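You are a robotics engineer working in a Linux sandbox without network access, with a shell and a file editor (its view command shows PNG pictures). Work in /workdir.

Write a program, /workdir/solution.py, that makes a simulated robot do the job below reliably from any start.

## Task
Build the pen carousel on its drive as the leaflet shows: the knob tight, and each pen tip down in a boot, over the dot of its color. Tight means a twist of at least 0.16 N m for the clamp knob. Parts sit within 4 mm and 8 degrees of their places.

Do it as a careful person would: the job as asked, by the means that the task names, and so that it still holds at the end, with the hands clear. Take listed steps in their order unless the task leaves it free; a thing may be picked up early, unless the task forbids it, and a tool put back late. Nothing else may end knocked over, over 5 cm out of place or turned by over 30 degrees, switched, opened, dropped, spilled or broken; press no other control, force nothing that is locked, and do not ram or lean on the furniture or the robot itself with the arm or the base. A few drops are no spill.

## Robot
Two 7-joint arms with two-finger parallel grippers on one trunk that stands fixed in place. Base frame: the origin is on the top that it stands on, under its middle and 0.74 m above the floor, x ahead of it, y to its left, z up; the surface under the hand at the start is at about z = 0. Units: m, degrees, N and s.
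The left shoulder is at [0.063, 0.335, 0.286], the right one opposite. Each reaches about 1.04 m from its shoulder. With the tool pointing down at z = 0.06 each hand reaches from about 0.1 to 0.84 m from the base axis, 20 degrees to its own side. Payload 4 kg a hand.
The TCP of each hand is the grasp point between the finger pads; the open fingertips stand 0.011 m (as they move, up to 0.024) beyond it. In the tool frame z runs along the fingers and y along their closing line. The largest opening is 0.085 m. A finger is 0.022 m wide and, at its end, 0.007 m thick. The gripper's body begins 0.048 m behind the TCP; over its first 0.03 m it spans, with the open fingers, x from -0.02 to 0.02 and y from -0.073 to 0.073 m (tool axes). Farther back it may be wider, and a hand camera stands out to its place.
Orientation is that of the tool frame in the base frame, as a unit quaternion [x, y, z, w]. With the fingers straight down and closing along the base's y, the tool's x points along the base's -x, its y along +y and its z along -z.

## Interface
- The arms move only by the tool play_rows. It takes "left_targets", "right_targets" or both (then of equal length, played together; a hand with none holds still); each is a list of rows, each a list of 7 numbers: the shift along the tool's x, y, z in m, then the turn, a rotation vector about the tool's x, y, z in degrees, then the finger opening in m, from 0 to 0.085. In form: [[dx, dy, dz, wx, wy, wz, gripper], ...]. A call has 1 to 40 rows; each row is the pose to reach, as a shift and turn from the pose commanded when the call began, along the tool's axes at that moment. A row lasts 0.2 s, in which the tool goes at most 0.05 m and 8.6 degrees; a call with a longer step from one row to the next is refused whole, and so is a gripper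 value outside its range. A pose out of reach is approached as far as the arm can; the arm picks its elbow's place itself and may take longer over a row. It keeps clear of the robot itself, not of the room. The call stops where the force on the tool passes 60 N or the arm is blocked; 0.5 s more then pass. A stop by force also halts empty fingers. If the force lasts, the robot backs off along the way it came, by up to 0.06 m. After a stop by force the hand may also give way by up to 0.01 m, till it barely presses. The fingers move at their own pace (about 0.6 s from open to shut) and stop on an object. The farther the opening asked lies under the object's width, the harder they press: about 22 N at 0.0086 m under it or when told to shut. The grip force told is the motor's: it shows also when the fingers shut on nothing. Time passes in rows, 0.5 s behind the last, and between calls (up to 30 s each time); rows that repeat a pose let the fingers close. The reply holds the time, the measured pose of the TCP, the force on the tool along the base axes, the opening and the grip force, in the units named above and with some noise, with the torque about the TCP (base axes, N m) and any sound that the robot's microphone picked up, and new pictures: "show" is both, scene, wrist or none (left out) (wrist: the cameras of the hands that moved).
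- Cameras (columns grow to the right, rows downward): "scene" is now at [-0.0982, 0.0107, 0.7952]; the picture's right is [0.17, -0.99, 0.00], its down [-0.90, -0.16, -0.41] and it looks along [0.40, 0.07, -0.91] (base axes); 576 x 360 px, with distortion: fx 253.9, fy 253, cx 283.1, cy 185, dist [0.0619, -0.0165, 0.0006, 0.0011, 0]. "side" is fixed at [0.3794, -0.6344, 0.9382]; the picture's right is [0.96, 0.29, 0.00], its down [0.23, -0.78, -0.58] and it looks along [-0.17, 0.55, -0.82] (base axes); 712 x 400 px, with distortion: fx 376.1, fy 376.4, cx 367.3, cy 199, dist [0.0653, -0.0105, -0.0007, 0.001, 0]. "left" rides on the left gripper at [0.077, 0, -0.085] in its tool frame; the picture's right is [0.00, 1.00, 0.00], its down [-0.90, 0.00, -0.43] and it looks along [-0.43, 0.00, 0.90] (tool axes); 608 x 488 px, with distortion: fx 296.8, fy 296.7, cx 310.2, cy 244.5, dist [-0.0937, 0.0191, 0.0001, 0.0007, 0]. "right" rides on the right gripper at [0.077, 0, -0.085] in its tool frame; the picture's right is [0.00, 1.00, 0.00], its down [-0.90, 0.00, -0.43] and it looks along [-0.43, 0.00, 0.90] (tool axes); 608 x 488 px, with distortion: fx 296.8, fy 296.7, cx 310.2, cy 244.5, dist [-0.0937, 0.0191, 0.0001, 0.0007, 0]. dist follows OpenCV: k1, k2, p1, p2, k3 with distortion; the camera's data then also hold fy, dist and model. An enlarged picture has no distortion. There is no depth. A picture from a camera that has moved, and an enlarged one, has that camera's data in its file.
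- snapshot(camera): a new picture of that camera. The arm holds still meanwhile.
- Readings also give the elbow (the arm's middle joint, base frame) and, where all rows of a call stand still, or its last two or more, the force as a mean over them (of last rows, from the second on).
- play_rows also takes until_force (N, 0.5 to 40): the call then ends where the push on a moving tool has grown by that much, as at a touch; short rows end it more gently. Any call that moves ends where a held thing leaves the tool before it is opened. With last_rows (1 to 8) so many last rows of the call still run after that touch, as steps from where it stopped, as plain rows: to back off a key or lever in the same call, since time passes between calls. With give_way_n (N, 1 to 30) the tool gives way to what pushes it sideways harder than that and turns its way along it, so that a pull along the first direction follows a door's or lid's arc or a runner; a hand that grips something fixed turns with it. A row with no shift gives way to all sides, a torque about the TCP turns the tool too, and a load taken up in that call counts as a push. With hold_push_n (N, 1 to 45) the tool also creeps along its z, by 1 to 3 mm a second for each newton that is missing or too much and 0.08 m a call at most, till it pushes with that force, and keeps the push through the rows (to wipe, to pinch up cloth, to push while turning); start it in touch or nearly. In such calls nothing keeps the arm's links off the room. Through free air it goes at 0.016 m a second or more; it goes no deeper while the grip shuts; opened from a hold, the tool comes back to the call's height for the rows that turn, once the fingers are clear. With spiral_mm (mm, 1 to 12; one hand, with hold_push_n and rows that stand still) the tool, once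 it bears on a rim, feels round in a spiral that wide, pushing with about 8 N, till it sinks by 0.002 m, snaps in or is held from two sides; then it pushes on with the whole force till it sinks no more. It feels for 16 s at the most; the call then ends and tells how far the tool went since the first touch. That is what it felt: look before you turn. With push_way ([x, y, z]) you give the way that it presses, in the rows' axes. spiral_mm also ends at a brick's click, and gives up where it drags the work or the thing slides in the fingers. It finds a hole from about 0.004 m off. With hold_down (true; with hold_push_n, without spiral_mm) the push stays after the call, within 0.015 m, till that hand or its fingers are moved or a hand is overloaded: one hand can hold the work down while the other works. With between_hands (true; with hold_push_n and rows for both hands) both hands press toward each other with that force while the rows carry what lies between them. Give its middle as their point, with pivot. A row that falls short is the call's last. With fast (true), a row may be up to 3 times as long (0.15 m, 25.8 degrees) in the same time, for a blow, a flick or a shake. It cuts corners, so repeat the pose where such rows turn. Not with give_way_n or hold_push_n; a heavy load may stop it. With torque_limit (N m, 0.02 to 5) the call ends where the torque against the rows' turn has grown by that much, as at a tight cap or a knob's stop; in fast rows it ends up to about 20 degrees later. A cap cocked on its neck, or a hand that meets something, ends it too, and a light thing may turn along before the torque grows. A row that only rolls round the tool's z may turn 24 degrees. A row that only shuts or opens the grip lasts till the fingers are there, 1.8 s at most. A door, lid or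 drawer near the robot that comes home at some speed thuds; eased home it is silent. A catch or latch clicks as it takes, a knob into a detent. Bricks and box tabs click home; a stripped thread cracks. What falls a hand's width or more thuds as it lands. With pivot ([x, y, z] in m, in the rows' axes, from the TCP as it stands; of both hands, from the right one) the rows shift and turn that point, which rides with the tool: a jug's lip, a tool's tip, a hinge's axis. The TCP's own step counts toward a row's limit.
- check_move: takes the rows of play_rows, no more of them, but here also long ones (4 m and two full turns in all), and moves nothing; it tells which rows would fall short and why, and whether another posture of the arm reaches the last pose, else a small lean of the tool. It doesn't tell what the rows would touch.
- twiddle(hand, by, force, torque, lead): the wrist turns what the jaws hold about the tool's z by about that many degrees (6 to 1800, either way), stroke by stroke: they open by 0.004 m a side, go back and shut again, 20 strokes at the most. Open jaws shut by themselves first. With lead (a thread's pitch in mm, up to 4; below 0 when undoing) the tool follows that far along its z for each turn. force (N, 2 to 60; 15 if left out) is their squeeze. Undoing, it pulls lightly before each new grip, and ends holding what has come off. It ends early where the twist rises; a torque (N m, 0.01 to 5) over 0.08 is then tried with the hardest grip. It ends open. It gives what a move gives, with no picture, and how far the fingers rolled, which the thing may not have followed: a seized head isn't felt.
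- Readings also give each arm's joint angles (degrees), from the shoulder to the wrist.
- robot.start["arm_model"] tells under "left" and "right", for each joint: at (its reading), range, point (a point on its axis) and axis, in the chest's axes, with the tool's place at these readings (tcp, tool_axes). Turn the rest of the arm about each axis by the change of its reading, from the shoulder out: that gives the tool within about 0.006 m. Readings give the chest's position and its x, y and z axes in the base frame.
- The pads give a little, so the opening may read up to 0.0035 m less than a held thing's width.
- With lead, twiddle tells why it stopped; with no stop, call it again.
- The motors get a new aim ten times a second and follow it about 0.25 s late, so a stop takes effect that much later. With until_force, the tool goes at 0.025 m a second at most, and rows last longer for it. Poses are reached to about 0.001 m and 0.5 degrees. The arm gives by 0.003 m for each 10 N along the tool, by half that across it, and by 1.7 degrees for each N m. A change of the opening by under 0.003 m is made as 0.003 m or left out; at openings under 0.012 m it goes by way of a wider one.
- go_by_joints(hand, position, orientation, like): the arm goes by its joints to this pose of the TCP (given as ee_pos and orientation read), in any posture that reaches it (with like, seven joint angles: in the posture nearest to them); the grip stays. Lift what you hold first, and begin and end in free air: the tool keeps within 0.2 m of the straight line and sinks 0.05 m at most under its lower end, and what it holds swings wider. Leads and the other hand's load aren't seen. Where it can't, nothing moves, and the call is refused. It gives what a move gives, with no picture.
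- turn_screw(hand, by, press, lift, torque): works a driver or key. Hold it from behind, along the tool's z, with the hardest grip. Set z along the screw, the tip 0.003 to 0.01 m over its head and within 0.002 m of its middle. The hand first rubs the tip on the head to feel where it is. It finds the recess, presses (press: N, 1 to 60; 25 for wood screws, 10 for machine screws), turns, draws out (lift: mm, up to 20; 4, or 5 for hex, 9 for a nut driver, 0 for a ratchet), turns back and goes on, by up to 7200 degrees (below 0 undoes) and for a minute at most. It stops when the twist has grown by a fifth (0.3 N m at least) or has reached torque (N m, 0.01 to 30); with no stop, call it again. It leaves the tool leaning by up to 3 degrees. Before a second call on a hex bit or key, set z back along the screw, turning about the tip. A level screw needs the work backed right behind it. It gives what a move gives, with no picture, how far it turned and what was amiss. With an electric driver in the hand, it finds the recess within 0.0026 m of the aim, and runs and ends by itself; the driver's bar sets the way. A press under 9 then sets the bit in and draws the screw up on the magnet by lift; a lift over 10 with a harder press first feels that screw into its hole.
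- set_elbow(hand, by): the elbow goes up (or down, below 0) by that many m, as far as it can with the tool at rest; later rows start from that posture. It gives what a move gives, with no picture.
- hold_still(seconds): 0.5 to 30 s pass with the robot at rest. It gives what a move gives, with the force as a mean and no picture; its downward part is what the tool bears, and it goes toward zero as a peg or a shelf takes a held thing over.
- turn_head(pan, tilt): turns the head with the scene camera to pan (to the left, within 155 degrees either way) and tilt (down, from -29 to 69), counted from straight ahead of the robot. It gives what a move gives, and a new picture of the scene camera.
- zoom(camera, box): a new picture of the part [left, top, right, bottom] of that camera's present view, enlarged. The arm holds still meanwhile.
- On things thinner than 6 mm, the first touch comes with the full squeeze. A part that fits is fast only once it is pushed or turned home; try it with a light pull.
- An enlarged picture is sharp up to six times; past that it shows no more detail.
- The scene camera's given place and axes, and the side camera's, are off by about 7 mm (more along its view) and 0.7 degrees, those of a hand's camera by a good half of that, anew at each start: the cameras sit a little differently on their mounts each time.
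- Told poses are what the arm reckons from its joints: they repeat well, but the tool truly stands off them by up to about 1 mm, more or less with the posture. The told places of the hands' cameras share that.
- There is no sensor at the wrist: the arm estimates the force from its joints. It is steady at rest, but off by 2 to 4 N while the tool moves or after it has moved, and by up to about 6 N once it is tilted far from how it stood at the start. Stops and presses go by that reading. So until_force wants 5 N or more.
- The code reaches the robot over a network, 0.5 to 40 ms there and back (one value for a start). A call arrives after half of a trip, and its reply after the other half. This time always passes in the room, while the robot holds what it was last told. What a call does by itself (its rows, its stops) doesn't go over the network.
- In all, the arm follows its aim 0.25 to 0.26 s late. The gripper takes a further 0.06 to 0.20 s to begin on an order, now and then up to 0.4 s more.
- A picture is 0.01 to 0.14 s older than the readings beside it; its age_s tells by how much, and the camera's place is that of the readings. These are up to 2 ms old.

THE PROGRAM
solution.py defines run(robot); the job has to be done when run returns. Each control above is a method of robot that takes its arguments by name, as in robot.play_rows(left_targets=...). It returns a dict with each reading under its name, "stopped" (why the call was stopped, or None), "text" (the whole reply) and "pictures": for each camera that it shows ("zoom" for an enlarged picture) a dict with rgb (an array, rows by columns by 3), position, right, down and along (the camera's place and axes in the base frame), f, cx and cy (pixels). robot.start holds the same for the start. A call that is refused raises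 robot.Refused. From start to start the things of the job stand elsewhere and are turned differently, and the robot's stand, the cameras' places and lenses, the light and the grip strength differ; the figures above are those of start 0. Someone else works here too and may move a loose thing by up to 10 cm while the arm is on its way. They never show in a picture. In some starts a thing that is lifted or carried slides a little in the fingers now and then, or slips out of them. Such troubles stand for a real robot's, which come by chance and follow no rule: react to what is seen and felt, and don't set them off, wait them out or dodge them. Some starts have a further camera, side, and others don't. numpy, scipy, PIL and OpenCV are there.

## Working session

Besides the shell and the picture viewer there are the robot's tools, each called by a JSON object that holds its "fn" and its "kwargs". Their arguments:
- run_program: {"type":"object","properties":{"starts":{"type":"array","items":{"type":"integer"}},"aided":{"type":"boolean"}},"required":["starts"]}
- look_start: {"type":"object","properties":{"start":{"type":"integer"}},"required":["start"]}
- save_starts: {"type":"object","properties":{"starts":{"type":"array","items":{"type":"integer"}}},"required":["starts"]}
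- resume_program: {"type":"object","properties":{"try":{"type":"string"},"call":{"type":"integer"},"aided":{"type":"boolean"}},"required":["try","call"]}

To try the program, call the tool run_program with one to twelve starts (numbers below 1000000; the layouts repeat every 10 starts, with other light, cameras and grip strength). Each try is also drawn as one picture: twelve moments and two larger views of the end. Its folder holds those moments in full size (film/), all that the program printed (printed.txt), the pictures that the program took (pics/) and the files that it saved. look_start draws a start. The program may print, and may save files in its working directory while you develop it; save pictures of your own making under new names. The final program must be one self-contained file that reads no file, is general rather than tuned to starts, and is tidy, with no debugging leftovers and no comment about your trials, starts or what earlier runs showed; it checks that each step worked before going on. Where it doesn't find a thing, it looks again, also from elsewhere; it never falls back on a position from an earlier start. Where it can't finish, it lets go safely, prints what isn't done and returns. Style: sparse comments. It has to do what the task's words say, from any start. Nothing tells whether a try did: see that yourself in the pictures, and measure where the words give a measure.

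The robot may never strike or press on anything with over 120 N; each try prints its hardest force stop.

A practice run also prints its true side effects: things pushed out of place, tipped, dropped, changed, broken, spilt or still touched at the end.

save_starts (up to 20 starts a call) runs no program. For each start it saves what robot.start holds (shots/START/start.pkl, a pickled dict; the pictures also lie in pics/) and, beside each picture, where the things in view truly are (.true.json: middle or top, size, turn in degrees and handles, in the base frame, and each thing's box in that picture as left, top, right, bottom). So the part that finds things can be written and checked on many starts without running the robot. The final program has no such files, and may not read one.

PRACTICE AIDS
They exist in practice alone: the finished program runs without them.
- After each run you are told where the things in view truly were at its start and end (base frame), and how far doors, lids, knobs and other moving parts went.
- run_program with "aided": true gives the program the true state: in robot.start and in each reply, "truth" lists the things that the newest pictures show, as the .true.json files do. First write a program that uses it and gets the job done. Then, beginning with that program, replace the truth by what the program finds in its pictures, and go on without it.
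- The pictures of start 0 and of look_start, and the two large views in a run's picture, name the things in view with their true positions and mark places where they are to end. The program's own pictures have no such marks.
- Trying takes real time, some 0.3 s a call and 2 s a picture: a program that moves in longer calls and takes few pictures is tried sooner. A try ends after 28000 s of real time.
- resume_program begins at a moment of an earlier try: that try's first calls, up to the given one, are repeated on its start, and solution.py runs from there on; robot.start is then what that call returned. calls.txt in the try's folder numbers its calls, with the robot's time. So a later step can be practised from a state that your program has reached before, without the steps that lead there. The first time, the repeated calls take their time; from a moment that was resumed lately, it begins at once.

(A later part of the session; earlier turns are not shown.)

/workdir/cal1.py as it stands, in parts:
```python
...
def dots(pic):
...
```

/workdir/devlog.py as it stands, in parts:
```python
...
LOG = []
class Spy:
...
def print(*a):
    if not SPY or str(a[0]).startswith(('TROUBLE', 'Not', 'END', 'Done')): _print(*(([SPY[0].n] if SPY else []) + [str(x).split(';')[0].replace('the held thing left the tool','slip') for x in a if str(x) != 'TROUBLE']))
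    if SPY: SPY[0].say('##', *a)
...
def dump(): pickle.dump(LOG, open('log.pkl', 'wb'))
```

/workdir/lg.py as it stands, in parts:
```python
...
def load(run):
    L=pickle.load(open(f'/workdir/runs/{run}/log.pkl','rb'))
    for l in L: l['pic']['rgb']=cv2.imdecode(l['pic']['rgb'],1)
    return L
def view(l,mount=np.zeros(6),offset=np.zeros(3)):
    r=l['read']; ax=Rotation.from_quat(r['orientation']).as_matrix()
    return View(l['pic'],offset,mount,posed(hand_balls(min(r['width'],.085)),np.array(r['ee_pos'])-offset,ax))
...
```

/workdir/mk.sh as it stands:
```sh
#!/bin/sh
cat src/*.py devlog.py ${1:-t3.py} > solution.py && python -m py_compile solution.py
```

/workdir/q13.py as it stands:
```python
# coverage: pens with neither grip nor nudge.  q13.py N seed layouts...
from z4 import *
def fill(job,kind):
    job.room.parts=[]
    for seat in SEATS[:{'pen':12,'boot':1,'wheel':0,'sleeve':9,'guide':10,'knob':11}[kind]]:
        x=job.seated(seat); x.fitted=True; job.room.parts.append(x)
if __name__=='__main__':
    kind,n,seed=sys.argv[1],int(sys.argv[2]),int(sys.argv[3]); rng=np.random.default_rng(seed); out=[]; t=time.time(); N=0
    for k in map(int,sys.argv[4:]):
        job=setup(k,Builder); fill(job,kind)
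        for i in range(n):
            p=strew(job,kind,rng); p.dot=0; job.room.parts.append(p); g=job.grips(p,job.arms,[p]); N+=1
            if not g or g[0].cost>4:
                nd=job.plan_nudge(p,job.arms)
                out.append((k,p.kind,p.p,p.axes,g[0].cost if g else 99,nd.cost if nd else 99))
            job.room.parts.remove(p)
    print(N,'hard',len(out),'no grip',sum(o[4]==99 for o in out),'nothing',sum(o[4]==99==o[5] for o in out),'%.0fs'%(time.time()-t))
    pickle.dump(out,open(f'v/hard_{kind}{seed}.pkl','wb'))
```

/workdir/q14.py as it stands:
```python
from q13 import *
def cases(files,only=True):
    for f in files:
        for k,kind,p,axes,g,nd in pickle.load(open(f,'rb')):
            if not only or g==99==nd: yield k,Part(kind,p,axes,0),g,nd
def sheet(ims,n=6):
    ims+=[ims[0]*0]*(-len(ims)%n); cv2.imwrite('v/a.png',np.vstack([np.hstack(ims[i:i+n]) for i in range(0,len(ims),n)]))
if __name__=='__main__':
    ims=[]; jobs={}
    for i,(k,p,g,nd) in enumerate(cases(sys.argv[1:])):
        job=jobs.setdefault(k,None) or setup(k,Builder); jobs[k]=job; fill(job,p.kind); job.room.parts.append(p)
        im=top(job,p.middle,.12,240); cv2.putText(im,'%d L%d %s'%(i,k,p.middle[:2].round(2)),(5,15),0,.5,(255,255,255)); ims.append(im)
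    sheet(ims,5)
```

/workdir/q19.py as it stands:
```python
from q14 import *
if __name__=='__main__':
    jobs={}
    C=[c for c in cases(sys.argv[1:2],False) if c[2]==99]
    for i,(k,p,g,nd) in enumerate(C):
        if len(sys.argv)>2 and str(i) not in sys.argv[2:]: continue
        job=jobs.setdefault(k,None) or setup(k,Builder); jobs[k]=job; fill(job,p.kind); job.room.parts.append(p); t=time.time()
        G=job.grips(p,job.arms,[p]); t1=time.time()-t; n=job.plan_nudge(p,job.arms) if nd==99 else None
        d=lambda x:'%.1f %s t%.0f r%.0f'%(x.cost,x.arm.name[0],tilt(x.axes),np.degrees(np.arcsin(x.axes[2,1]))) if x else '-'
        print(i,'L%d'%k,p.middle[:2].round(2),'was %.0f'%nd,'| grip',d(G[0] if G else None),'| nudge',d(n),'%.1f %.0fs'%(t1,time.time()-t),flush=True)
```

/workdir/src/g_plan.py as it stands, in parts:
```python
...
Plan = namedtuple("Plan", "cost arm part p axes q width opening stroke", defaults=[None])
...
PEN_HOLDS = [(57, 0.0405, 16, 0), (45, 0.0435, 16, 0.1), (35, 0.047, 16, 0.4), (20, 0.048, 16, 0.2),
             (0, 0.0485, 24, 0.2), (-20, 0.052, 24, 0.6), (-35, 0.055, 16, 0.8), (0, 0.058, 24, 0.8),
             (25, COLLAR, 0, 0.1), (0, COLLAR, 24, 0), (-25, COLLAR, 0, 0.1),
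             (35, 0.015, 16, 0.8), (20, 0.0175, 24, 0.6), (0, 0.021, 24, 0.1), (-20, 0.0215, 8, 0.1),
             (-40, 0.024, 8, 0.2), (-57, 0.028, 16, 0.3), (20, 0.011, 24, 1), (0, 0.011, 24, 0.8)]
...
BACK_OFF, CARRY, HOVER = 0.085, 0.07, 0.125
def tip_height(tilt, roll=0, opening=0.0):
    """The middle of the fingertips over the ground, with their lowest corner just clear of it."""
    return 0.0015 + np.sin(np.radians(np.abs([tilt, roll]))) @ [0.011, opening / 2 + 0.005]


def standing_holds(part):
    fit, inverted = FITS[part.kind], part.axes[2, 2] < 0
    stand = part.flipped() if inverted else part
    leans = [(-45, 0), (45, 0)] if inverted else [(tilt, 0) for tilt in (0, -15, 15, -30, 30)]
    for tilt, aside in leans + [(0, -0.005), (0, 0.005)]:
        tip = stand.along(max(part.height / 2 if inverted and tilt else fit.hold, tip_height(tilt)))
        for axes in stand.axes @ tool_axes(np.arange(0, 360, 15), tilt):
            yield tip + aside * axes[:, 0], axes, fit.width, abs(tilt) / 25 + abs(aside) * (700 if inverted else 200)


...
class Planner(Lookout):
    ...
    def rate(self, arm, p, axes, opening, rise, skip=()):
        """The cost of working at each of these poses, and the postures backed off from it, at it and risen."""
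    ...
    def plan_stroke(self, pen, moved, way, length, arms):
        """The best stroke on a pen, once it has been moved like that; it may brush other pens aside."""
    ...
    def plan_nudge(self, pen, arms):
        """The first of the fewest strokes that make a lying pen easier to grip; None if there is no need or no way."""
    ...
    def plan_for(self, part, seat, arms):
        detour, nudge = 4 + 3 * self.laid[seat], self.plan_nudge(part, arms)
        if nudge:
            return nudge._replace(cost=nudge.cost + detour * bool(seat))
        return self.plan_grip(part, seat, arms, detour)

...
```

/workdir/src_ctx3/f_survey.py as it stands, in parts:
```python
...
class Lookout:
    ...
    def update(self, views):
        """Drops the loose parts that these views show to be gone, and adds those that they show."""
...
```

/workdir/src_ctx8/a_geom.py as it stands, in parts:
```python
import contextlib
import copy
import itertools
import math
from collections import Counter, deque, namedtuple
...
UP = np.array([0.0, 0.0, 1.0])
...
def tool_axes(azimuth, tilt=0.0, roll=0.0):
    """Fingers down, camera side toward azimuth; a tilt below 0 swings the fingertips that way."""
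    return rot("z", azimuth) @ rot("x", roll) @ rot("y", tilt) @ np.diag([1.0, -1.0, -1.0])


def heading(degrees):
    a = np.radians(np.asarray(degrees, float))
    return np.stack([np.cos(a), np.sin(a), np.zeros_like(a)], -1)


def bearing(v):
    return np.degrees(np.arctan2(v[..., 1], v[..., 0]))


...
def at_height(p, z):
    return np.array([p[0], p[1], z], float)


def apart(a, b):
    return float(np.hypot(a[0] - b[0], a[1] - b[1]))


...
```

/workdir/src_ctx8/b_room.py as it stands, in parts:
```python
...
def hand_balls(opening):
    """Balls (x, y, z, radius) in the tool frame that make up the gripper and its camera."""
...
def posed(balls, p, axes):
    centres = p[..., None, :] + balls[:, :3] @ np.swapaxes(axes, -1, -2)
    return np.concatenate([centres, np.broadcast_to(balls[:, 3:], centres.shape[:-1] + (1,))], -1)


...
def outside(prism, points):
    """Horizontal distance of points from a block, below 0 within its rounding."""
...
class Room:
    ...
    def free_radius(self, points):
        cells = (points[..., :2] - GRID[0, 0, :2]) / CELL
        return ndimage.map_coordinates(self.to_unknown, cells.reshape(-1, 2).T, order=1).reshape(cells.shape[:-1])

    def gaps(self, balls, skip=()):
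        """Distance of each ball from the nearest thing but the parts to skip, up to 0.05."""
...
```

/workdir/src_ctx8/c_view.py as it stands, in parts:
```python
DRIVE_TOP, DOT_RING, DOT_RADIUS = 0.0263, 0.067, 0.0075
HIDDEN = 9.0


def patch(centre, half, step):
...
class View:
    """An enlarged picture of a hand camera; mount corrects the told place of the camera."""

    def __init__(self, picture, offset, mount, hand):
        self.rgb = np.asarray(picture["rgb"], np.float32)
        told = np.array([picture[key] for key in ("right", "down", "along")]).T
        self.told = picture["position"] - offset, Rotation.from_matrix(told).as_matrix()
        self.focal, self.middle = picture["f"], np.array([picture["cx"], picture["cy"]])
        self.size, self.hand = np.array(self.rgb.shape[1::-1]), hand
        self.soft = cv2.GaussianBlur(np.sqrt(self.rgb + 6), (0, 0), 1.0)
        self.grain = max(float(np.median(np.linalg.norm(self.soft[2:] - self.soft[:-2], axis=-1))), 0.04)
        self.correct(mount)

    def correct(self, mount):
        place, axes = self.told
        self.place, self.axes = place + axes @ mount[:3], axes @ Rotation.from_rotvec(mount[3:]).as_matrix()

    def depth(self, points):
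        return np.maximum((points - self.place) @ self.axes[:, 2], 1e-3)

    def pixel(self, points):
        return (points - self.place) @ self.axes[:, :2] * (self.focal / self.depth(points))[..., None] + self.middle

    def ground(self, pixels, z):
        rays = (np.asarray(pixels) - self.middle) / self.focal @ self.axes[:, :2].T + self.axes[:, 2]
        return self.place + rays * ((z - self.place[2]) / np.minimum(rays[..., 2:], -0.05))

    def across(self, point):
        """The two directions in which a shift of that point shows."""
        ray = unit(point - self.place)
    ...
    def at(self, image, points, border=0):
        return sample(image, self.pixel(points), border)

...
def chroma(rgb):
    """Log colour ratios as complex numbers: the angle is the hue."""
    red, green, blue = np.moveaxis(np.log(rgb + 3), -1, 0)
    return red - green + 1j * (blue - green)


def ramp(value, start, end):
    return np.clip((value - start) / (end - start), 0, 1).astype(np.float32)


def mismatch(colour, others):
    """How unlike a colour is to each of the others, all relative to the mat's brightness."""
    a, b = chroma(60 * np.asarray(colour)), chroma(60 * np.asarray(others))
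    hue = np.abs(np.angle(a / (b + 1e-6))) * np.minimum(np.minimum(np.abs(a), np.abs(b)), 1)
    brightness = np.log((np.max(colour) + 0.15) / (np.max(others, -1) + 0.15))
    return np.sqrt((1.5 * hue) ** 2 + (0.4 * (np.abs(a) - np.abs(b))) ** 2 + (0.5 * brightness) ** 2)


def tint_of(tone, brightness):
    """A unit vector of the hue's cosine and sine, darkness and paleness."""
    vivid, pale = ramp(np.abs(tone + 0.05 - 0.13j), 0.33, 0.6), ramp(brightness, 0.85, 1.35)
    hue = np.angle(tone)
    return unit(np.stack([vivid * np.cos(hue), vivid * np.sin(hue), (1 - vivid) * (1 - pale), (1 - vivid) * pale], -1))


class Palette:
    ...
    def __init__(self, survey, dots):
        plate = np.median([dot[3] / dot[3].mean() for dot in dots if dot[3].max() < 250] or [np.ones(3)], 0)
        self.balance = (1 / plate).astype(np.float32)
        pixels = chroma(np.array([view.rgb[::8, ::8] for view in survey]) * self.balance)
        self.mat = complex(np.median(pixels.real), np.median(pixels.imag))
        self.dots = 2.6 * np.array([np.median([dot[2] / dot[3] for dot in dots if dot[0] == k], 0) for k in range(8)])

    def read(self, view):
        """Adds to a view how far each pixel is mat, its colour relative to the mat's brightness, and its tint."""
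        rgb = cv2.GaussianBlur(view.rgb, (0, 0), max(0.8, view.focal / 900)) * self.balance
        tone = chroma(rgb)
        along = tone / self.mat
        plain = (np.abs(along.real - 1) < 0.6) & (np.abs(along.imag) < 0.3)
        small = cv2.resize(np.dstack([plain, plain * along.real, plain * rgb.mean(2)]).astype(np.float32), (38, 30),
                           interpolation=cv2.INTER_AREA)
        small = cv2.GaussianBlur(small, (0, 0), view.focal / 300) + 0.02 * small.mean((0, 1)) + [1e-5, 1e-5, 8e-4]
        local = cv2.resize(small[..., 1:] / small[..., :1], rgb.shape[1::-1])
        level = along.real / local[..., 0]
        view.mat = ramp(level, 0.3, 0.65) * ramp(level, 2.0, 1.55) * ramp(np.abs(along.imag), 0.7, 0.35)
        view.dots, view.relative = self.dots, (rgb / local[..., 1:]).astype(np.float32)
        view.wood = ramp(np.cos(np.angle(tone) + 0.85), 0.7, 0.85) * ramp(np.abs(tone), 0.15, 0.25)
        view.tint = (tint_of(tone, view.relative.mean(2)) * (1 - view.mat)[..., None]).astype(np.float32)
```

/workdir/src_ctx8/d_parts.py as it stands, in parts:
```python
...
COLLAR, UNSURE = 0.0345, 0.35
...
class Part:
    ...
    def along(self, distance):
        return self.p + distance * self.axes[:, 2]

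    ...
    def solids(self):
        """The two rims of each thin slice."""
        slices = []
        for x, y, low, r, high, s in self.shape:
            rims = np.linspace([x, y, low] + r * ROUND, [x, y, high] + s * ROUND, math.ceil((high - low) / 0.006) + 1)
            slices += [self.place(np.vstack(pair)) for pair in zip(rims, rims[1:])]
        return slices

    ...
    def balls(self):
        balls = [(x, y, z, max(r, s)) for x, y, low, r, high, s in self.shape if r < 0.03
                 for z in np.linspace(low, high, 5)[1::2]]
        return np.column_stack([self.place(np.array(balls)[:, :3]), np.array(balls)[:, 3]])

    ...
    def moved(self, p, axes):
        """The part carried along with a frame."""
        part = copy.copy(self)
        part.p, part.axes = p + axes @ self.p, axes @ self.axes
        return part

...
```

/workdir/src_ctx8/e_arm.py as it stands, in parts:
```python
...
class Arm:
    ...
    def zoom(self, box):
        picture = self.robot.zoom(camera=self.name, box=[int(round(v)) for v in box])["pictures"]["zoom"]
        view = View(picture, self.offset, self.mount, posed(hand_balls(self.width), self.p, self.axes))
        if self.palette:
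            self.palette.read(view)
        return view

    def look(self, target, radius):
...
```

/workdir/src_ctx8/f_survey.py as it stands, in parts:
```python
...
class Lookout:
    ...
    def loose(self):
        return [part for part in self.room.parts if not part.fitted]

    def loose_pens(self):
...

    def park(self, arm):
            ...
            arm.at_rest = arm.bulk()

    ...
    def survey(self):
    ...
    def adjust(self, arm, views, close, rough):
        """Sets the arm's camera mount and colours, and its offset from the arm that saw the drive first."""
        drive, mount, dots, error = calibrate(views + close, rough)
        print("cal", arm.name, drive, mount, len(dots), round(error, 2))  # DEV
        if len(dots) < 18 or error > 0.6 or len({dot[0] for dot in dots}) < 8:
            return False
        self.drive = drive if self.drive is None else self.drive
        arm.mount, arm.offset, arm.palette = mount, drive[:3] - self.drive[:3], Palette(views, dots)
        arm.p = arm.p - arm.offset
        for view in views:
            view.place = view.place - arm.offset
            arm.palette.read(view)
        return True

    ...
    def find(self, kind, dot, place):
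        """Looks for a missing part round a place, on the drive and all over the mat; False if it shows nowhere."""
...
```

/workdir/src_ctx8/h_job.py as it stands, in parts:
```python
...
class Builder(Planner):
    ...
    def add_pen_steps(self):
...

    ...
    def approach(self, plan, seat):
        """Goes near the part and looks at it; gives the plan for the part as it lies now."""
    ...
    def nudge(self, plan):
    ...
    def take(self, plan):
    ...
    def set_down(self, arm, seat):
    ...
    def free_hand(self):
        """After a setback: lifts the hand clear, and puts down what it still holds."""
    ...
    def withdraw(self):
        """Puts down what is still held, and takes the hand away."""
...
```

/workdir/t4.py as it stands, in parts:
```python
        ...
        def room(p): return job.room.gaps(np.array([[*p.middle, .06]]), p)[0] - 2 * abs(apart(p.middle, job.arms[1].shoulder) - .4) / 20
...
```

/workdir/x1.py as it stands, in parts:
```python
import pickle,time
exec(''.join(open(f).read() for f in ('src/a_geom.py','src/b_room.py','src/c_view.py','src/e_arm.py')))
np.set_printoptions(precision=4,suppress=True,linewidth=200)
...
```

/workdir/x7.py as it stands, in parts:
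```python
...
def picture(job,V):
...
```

```bash
cd /workdir && sed -i 's/n=job.plan_nudge(p,job.arms) if nd==99 else None/n=job.plan_nudge(p,job.arms)/' q19.py; export OMP_NUM_THREADS=1 OPENBLAS_NUM_THREADS=1; (python3 q19.py v/hard_pen3.pkl > v/o1.txt & python3 q19.py v/hard_pen4.pkl > v/o2.txt; wait); cat v/o1.txt v/o2.txt | cut -c1-100
```

```text
0 L0 [ 0.22 -0.29] was 4 | grip 7.0 l t20 r-16 | nudge 4.0 l t0 r0 0.4 7s
1 L1 [ 0.16 -0.24] was 5 | grip 8.3 l t-20 r16 | nudge 6.0 l t0 r0 0.4 9s
2 L1 [ 0.14 -0.38] was 4 | grip 3.8 r t-45 r-16 | nudge - 0.5 1s
3 L1 [ 0.18 -0.34] was 4 | grip 2.1 l t-20 r0 | nudge - 0.5 1s
4 L1 [0.17 0.08] was 5 | grip - | nudge 3.6 l t0 r0 0.5 15s
5 L1 [ 0.33 -0.06] was 5 | grip 6.5 l t0 r-24 | nudge 5.3 r t-30 r0 0.4 9s
6 L1 [0.36 0.06] was 7 | grip - | nudge 7.1 l t0 r0 0.4 9s
7 L2 [ 0.13 -0.42] was 3 | grip 1.4 r t-35 r0 | nudge - 0.4 1s
8 L2 [ 0.18 -0.38] was 99 | grip - | nudge 9.3 l t0 r20 0.4 12s
9 L2 [ 0.15 -0.38] was 5 | grip 2.5 r t35 r0 | nudge - 0.5 1s
10 L2 [ 0.36 -0.08] was 4 | grip - | nudge 4.5 l t0 r0 0.4 69s
11 L3 [ 0.15 -0.4 ] was 4 | grip 4.6 r t-20 r24 | nudge 3.8 r t-30 r0 0.4 13s
12 L3 [ 0.52 -0.03] was 5 | grip 3.7 l t0 r-24 | nudge - 0.4 1s
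13 L3 [ 0.23 -0.29] was 99 | grip 7.7 l t20 r-24 | nudge - 0.4 1s
14 L3 [ 0.22 -0.21] was 9 | grip - | nudge 9.2 l t0 r0 0.4 6s
15 L3 [0.52 0.02] was 3 | grip 3.4 l t0 r-24 | nudge - 0.5 1s
16 L3 [0.52 0.04] was 4 | grip 3.6 l t0 r-24 | nudge - 0.5 1s
0 L6 [ 0.21 -0.37] was 7 | grip 5.3 r t-45 r-8 | nudge - 0.4 14s
1 L6 [ 0.21 -0.38] was 5 | grip 4.2 l t20 r0 | nudge - 0.5 37s
2 L6 [ 0.22 -0.38] was 99 | grip 6.5 r t57 r16 | nudge - 0.4 5s
3 L6 [ 0.51 -0.22] was 3 | grip 3.9 l t0 r-24 | nudge - 0.5 1s
4 L6 [ 0.22 -0.33] was 5 | grip - | nudge 5.5 l t0 r0 0.4 77s
5 L6 [ 0.52 -0.29] was 3 | grip 4.4 r t-40 r-8 | nudge 2.7 r t-30 r0 0.4 13s
6 L6 [ 0.22 -0.33] was 7 | grip 9.2 l t-20 r24 | nudge 7.1 l t0 r0 0.4 5s
7 L7 [ 0.08 -0.02] was 4 | grip 3.9 l t0 r24 | nudge - 0.4 1s
8 L7 [ 0.16 -0.32] was 99 | grip - | nudge 6.5 l t-15 r0 0.4 15s
9 L7 [ 0.22 -0.17] was 7 | grip - | nudge 7.3 l t0 r0 0.4 13s
10 L7 [ 0.27 -0.33] was 99 | grip 7.0 r t0 r-24 | nudge - 0.4 1s
11 L7 [ 0.17 -0.4 ] was 99 | grip - | nudge 10.1 r t0 r-35 0.4 8s
12 L7 [ 0.16 -0.32] was 99 | grip 2.0 l t-20 r0 | nudge - 0.4 1s
13 L7 [ 0.16 -0.3 ] was 7 | grip 6.7 l t35 r-8 | nudge - 0.4 36s
14 L7 [ 0.47 -0.07] was 4 | grip 3.4 l t0 r-24 | nudge - 0.4 1s
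15 L7 [ 0.17 -0.37] was 99 | grip - | nudge - 0.4 98s
16 L7 [ 0.14 -0.37] was 4 | grip 4.7 r t-40 r-8 | nudge 4.5 l t-15 r0 0.4 12s
17 L7 [ 0.35 -0.04] was 6 | grip - | nudge 5.8 l t0 r0 0.4 69s
18 L8 [ 0.41 -0.05] was 4 | grip - | nudge 3.8 l t0 r0 0.4 17s
19 L8 [ 0.27 -0.16] was 4 | grip - | nudge 4.2 l t-15 r0 0.4 15s
20 L8 [ 0.52 -0.08] was 5 | grip 3.6 l t0 r-24 | nudge - 0.4 1s
21 L9 [ 0.51 -0.06] was 3 | grip 3.5 l t0 r-24 | nudge - 0.4 1s
22 L9 [ 0.5  -0.02] was 3 | grip 3.6 l t0 r-24 | nudge - 0.5 1s
23 L9 [ 0.32 -0.32] was 99 | grip - | nudge - 0.4 1s
24 L9 [ 0.52 -0.22] was 3 | grip 3.8 l t0 r-24 | nudge - 0.4 1s
25 L9 [ 0.41 -0.06] was 4 | grip - | nudge 4.1 r t0 r0 0.4 13s
```

```bash
cd /workdir && export OMP_NUM_THREADS=1 OPENBLAS_NUM_THREADS=1; (python3 q17.py boot 100 5 0 1 2 3 5 6 7 8 9; python3 q17.py wheel 40 5 0 1 2 3 5 6 7 8 9) & (python3 q17.py knob 50 5 0 1 2 3 5 6 7 8 9; python3 q17.py sleeve 50 5 0 1 2 3 5 6 7 8 9; python3 q17.py guide 40 5 0 1 2 3 5 6 7 8 9); wait; python3 q14.py v/hard_{boot,knob,sleeve,guide,wheel}5.pkl
```

```text
knob 450 hard 0 no grip 0 nothing 0 115s
boot 900 hard 3 no grip 3 nothing 3 169s
sleeve 450 hard 1 no grip 1 nothing 1 98s
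wheel 360 hard 0 no grip 0 nothing 0 66s
guide 360 hard 0 no grip 0 nothing 0 74s
```

View /workdir/v/a.png

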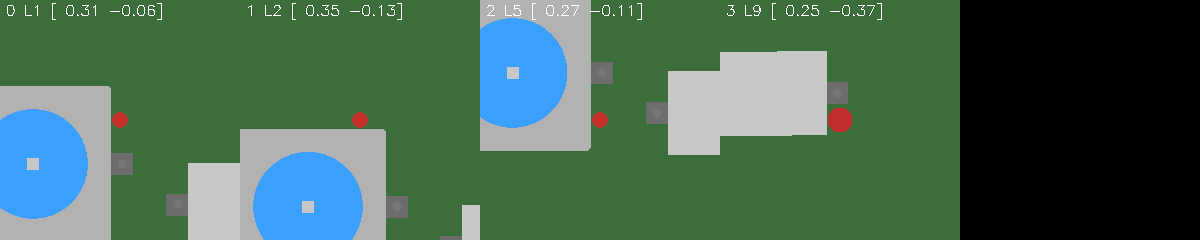

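```bash
cd /workdir && python3 - <<'EOF'
s=open('src/g_plan.py').read()
s=s.replace('''    for tilt, aside in leans + [(0, -0.005), (0, 0.005)]:
        tip = stand.along(max(part.height / 2 if inverted and tilt else fit.hold, tip_height(tilt)))
        for axes in stand.axes @ tool_axes(np.arange(0, 360, 15), tilt):
            yield tip + aside * axes[:, 0], axes, fit.width, abs(tilt) / 25 + abs(aside) * (700 if inverted else 200)
''','''    for tilt, aside in leans + [(0, aside) for aside in (-0.008, -0.005, 0.005, 0.008)]:
        tip = stand.along(max(part.height / 2 if inverted and tilt else fit.hold, tip_height(tilt)))
        drawback = abs(tilt) / 25 + (200 * aside) ** 2 + 2.5 * (inverted and not tilt)
        for axes in stand.axes @ tool_axes(np.arange(0, 360, 15), tilt):
            yield tip + aside * axes[:, 0], axes, fit.width, drawback
''')
open('src/g_plan.py','w').write(s)
EOF
for k in boot sleeve; do python3 q19.py v/hard_${k}5.pkl; done; cat x10.py | head -50
```

```text
0 L1 [ 0.31 -0.06] was 99 | grip 4.1 l t0 r0 | nudge - 0.2 0s
1 L2 [ 0.35 -0.13] was 99 | grip 4.0 l t0 r0 | nudge - 0.2 0s
2 L5 [ 0.27 -0.11] was 99 | grip 4.0 l t0 r0 | nudge - 0.2 0s
0 L9 [ 0.25 -0.37] was 99 | grip - | nudge - 0.2 0s
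# whole job on the kinematic stand-in
from x9 import *
import types
class Dry(Builder):
    def survey(s): pass
    def track(s,views,part): return True
    def check_colour(s,*a): pass
    def sight(s,*a): pass
    def look_at_load(s,arm): return True
    def look_at_carrier(s,arm): pass
    def confirm(s,arm,part): part.p[2]=FITS[part.kind].seat; part.fitted=True
    def review(s,kind): return len(s.circle(at_height(s.drive,.05)))==3
    def tighten(s): next(p for p in s.room.parts if p.kind=='knob').p[2]=.09
Arm.look=Arm.zoom=lambda s,*a:types.SimpleNamespace(place=s.p+s.axes@LENS)
for k in map(int,sys.argv[1:]):
    job=setup(k,Dry); job.robot.arms={a.name:a for a in job.arms}; t=time.time()
    for a in job.arms: a.palette=types.SimpleNamespace(dots=pickle.load(open(f'v/room{k}.pkl','rb'))['dots'])
    try: job.build()
    except Trouble as e: print('FAILED',e)
    print('layout',k,'calls',job.robot.n,'clock',round(job.robot.o['clock']),'cpu',round(time.time()-t),'carry s',len(job.robot.zs)//10,'z pct',np.percentile(job.robot.zs,[25,50,75,90,99]).round(2),'s over .2:',(np.array(job.robot.zs)>.2).sum()//10)
```

```bash
cd /workdir && cat q9.py; grep -n "view\.\(mat\|tint\|relative\|wood\|dots\|grain\|soft\|rgb\)\|palette\|self\.rgb" src/*.py | cut -c1-170
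```

```text
import resource,tracemalloc
from x7 import *
rss=lambda:resource.getrusage(resource.RUSAGE_SELF).ru_maxrss//1024
L=load('028_start100')[:18]; import x7; x7.load=lambda r:L
print('base',rss()); tracemalloc.start(); t=time.process_time()
def wrapm(o,n):
    f=getattr(o,n)
    def g(*a,**k):
        tracemalloc.reset_peak(); t=time.process_time(); r=f(*a,**k); print(n,[x>>20 for x in tracemalloc.get_traced_memory()],'%.1fs'%(time.process_time()-t),rss()); return r
    setattr(o,n,g)
wrapm(Lookout,'adjust'); wrapm(Lookout,'candidates'); wrapm(Lookout,'take_stock')
L,V,job=world('028_start100',100,Builder)
print('cpu',time.process_time()-t)
src/c_view.py:23:        self.rgb = np.asarray(picture["rgb"], np.float32)
src/c_view.py:27:        self.size, self.hand = np.array(self.rgb.shape[1::-1]), hand
src/c_view.py:28:        self.soft = cv2.GaussianBlur(np.sqrt(self.rgb + 6), (0, 0), 1.0)
src/c_view.py:57:        tops = np.full(self.rgb.shape[:2], -1, np.float32)
src/c_view.py:78:    pale = view.at(view.rgb.min(2), points)
src/c_view.py:98:        rgb = view.at(view.rgb, points)
src/c_view.py:171:        pixels = chroma(np.array([view.rgb[::8, ::8] for view in survey]) * self.balance)
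src/c_view.py:177:        rgb = cv2.GaussianBlur(view.rgb, (0, 0), max(0.8, view.focal / 900)) * self.balance
src/c_view.py:186:        view.mat = ramp(level, 0.3, 0.65) * ramp(level, 2.0, 1.55) * ramp(np.abs(along.imag), 0.7, 0.35)
src/c_view.py:187:        view.dots, view.relative = self.dots, (rgb / local[..., 1:]).astype(np.float32)
src/c_view.py:188:        view.wood = ramp(np.cos(np.angle(tone) + 0.85), 0.7, 0.85) * ramp(np.abs(tone), 0.15, 0.25)
src/c_view.py:189:        view.tint = (tint_of(tone, view.relative.mean(2)) * (1 - view.mat)[..., None]).astype(np.float32)
src/d_parts.py:134:    tints = [sample(view.tint, where) for where in pixels]
src/d_parts.py:138:    on_mat = (sample(view.mat, pixels[1]) * shown[1]).sum(1) / (shown[1].sum(1) + 1e-6)
src/d_parts.py:143:        metal = np.maximum(1 - sample(view.mat, tip), 0.6 * (1 - sample(seen, tip)))
src/d_parts.py:153:    solid = view.at((1 - view.mat) * seen, points + 0.008 * UP)
src/d_parts.py:230:    slope = sum(sample(view.soft, lines + (normals + k * tangents)[:, None])
src/d_parts.py:231:                - sample(view.soft, lines + (k * tangents - normals)[:, None]) for k in (-1.5, 0, 1.5))
src/d_parts.py:233:    return points, normals, np.linalg.norm(slope, axis=-1) / (3 * view.grain) * clear
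src/d_parts.py:289:    flats, corners = [view.at(view.rgb, points[None]).mean() for points in round_hole]
src/d_parts.py:310:        hole, wall = [np.median(view.at(view.rgb, boot.place(end + r * ROUND)[None])[..., 0]) + 3
src/d_parts.py:323:        unlike += [mismatch(np.median(view.at(view.relative, points)[shown], 0), view.dots)] if shown.any() else []
src/e_arm.py:13:        self.other = self.load = self.palette = None
src/e_arm.py:208:        if self.palette:
src/e_arm.py:209:            self.palette.read(view)
src/f_survey.py:9:    shown = sum(view.at(np.ones_like(view.wood), points) for view in views)
src/f_survey.py:10:    wood = (sum(view.at(view.wood, points) for view in views) / np.maximum(shown, 1)).astype(np.float32)
src/f_survey.py:115:        arm.mount, arm.offset, arm.palette = mount, drive[:3] - self.drive[:3], Palette(views, dots)
src/f_survey.py:119:            arm.palette.read(view)
src/f_survey.py:126:        bare = np.max([view.at(view.mat, round_plate) for view in views], 0).sum(0)
src/f_survey.py:135:        free = sum(view.at(view.mat, GRID) > 0.6 for view in views) > 0
src/f_survey.py:208:        room, dots = self.room, tint_of(chroma(60 * view.dots), view.dots.mean(1))
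src/f_survey.py:217:        return np.where(known, UNSURE, ndimage.binary_fill_holes((view.tint @ own > 0.75) & ~known)).astype(np.float32)
src/h_job.py:20:        dots = linear_sum_assignment([mismatch(colour, self.busy.palette.dots) for colour in colours])[1]
```

```bash
cd /workdir && python3 - <<'EOF'
import re
def sub(f,*pairs):
    s=open(f).read()
    for a,b in pairs:
        assert a in s,(f,a); s=s.replace(a,b)
    open(f,'w').write(s)
sub('src/a_geom.py',('import copy\n','import copy\nimport functools\n'))
sub('src/c_view.py',
('HIDDEN = 9.0\n','HIDDEN = 9.0\nMaps = namedtuple("Maps", "mat wood relative tint")\n'),
('''    def __init__(self, picture, offset, mount, hand):
        self.rgb = np.asarray(picture["rgb"], np.float32)
''','''    def __init__(self, picture, offset, mount, hand, palette=None):
        self.raw, self.palette = np.asarray(picture["rgb"]), palette
'''),
('np.array(self.rgb.shape[1::-1]), hand','np.array(self.raw.shape[1::-1]), hand'),
('''        self.soft = cv2.GaussianBlur(np.sqrt(self.rgb + 6), (0, 0), 1.0)
        self.grain = max(float(np.median(np.linalg.norm(self.soft[2:] - self.soft[:-2], axis=-1))), 0.04)
        self.correct(mount)
''','''        self.correct(mount)

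    @property
    def rgb(self):
        return self.raw.astype(np.float32)

    @property
    @functools.lru_cache(3)
    def soft(self):
        """The smoothed picture, in units of its grain."""
        soft = cv2.GaussianBlur(np.sqrt(self.rgb + 6), (0, 0), 1.0)
        return soft / max(float(np.median(np.linalg.norm(soft[2:] - soft[:-2], axis=-1))), 0.04)

    @property
    @functools.lru_cache(3)
    def maps(self):
        return self.palette.read(self)
'''),
('np.full(self.rgb.shape[:2]','np.full(self.raw.shape[:2]'),
('view.rgb[::8, ::8]','view.raw[::8, ::8]'),
('"""Adds to a view how far each pixel is mat, its colour relative to the mat\'s brightness, and its tint."""','"""How far each pixel is mat or wood, its colour relative to the mat\'s brightness, and its tint."""'),
('''        view.mat = ramp(level''','''        mat = ramp(level'''),
('''        view.dots, view.relative = self.dots, (rgb / local[..., 1:]).astype(np.float32)
        view.wood = ''','''        wood = '''),
('''        view.tint = (tint_of(tone, view.relative.mean(2)) * (1 - view.mat)[..., None]).astype(np.float32)
''','''        relative = (rgb / local[..., 1:]).astype(np.float32)
        return Maps(mat, wood, relative, (tint_of(tone, relative.mean(2)) * (1 - mat)[..., None]).astype(np.float32))
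'''))
sub('src/d_parts.py',(' / (3 * view.grain) * clear',' / 3 * clear'),
('''        unlike += [mismatch(np.median(view.at(view.relative, points)[shown], 0), view.dots)] if shown.any() else []
''','''        if shown.any():
            unlike.append(mismatch(np.median(view.at(view.relative, points)[shown], 0), view.palette.dots))
'''))
sub('src/e_arm.py',('''        view = View(picture, self.offset, self.mount, posed(hand_balls(self.width), self.p, self.axes))
        if self.palette:
            self.palette.read(view)
        return view
''','''        return View(picture, self.offset, self.mount, posed(hand_balls(self.width), self.p, self.axes), self.palette)
'''))
sub('src/f_survey.py',('''            view.place = view.place - arm.offset
            arm.palette.read(view)
''','''            view.place, view.palette = view.place - arm.offset, arm.palette
'''),('np.ones_like(view.wood)','np.ones(view.size[::-1], np.float32)'),
('tint_of(chroma(60 * view.dots), view.dots.mean(1))','tint_of(chroma(60 * view.palette.dots), view.palette.dots.mean(1))'),
('''        return np.where(known, UNSURE, ndimage.binary_fill_holes((view.tint @ own > 0.75) & ~known)).astype(np.float32)
''','''        coloured = ndimage.binary_fill_holes((view.tint @ own > 0.75) & ~known)
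        return np.where(known, UNSURE, coloured).astype(np.float32)
'''))
for f in ('src/d_parts.py','src/f_survey.py'):
    s=open(f).read(); s=re.sub(r'view\.(mat|tint|relative|wood)\b',r'view.maps.\1',s); open(f,'w').write(s)
EOF
python3 q9.py; awk 'length>120 && !/# DEV/' src/*.py
```

```text
base 217
cal right [0.3144 0.0245 0.0263 0.0335] [ 0.0015  0.0006 -0.0004 -0.0083 -0.0003 -0.0051] 39 0.11
adjust [4, 17] 1.9s 217
cal left [ 0.315   0.0256  0.0263 -0.2201] [ 0.0017  0.0016 -0.0076 -0.0043  0.0006  0.0055] 44 0.13
adjust [4, 18] 2.0s 217
candidates [41, 80] 2.0s 217
candidates [44, 83] 1.1s 217
candidates [44, 86] 1.1s 220
candidates [44, 86] 1.2s 220
candidates [44, 86] 1.3s 220
candidates [44, 86] 2.3s 221
candidates [44, 86] 1.2s 221
candidates [44, 86] 1.0s 221
candidates [44, 86] 0.7s 221
candidates [44, 86] 1.4s 222
candidates [44, 86] 1.9s 222
candidates [44, 86] 2.3s 222
take_stock [45, 45] 0.0s 223
cpu 24.719095054
```

```bash
cd /workdir
cat > t7.py <<'EOF'
final_run = run
def hard_spot(job,arm,rng):
    r=job.room; load=arm.load; tilts=np.arange(-60,61); rise=(tool_axes(0,tilts)@load.axes[:,2])[:,2]
    tilt=tilts[rise.argmax() if load.kind!='pen' else (np.abs(rise)+np.abs(tilts)/300).argmin()]
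    hand=hand_balls(arm.width+.004)
    for _ in range(4000):
        c=at_height(job.drive,0)+[0,.1 if load.kind in('boot','wheel') else -.155,0]+.3*np.sqrt(rng.uniform())*heading(rng.uniform(0,360))
        rad=0 if load.kind=='pen' else load.radius-.008
        if c[0]<0 or r.free_radius(c)<.04+rad or min(outside(b,c) for b in r.posts)<.04+rad: continue
        near=min(outside(b,c) for b in (r.rack,r.fixtures[0]))-rad
        if near<.012 or not (near<.035 or min(outside(b,c) for b in r.posts)<.11+rad or r.free_radius(c)<.06+rad or min(apart(c,q.middle)-q.radius for q in r.parts)<.028+rad): continue
        f=tool_axes([rng.uniform(0,360)],tilt)
        height=max(0.0007-(np.vstack(load.solids())@f[0,2]).min(),(1.25*hand[:,3]-hand[:,:3]@f[0,2]).max())
        p=(c-f@load.middle)*[1,1,0]+height*UP; laid=load.moved(p[0],f[0])
        if r.gaps(laid.balls()).min()<.003: continue
        cost,q=job.rate(arm,p,f,arm.width+.006,CARRY)
        if cost[0]<3.5: return Plan(cost[0],arm,laid,p[0],f[0],q[0],arm.width,arm.width+.006)
def scramble(job,rng):
    for arm in job.arms: job.park(arm)
    job.survey(); job.add_pen_steps(); nudger=job.plan_nudge; job.plan_nudge=lambda *a:None
    parts=job.loose_pens()+[p for p in job.loose() if p.kind=='boot'][:3]+[p for p in job.loose() if p.kind not in('pen','boot') and rng.uniform()<.5]
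    job.laying=lambda arm,*a:hard_spot(job,arm,rng)
    def tidy():
        job.free_hand()
        while job.lost: job.find(*job.lost[0]); del job.lost[0]
    for part in sorted(parts,key=lambda p:p.p[1]):
        try:
            tidy(); plan=job.plan_for(part,None,job.arms)
            if not plan or plan.cost>3 or part not in job.room.parts: continue
            plan=job.approach(plan,None); job.take(plan); job.set_down(plan.arm,None)
        except Trouble as e: print('scramble',e)
    for pen in job.loose_pens():
        try:
            tidy(); r=job.room
            for side in rng.permutation([90,-90,180]):
                way=heading(bearing(pen.axes[:,2])+side)
                n=next((n for n in range(40) if r.gaps(pen.moved(n*.001*way,np.eye(3)).balls(),[pen]).min()<.001 or min(outside(b,pen.along(.0275)+n*.001*way) for b in r.posts)<.035),0)
                job.plan_nudge=lambda pen,arms:job.plan_stroke(pen,pen,heading(bearing(pen.axes[:,2])+side),n*.001,arms)
                plan=n>4 and pen in r.parts and job.plan_nudge(pen,job.arms)
                if plan:
                    plan=job.approach(plan,None)
                    if plan.stroke is not None: job.nudge(plan)
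                    break
        except Trouble as e: print('scramble',e)
    job.withdraw()
def run(robot):
    robot = Spy(robot)
    try:
        job=Builder(robot); scramble(job,np.random.default_rng(int(robot.start['pictures']['scene']['rgb'].sum())))
        print('END scramble',len(LOG)); robot.start.update({k:v for k,v in robot.last.items() if k!='pictures'}); del job
        final_run(robot)
    finally: dump()
EOF
./mk.sh t7.py
```

```text
(no output)
```

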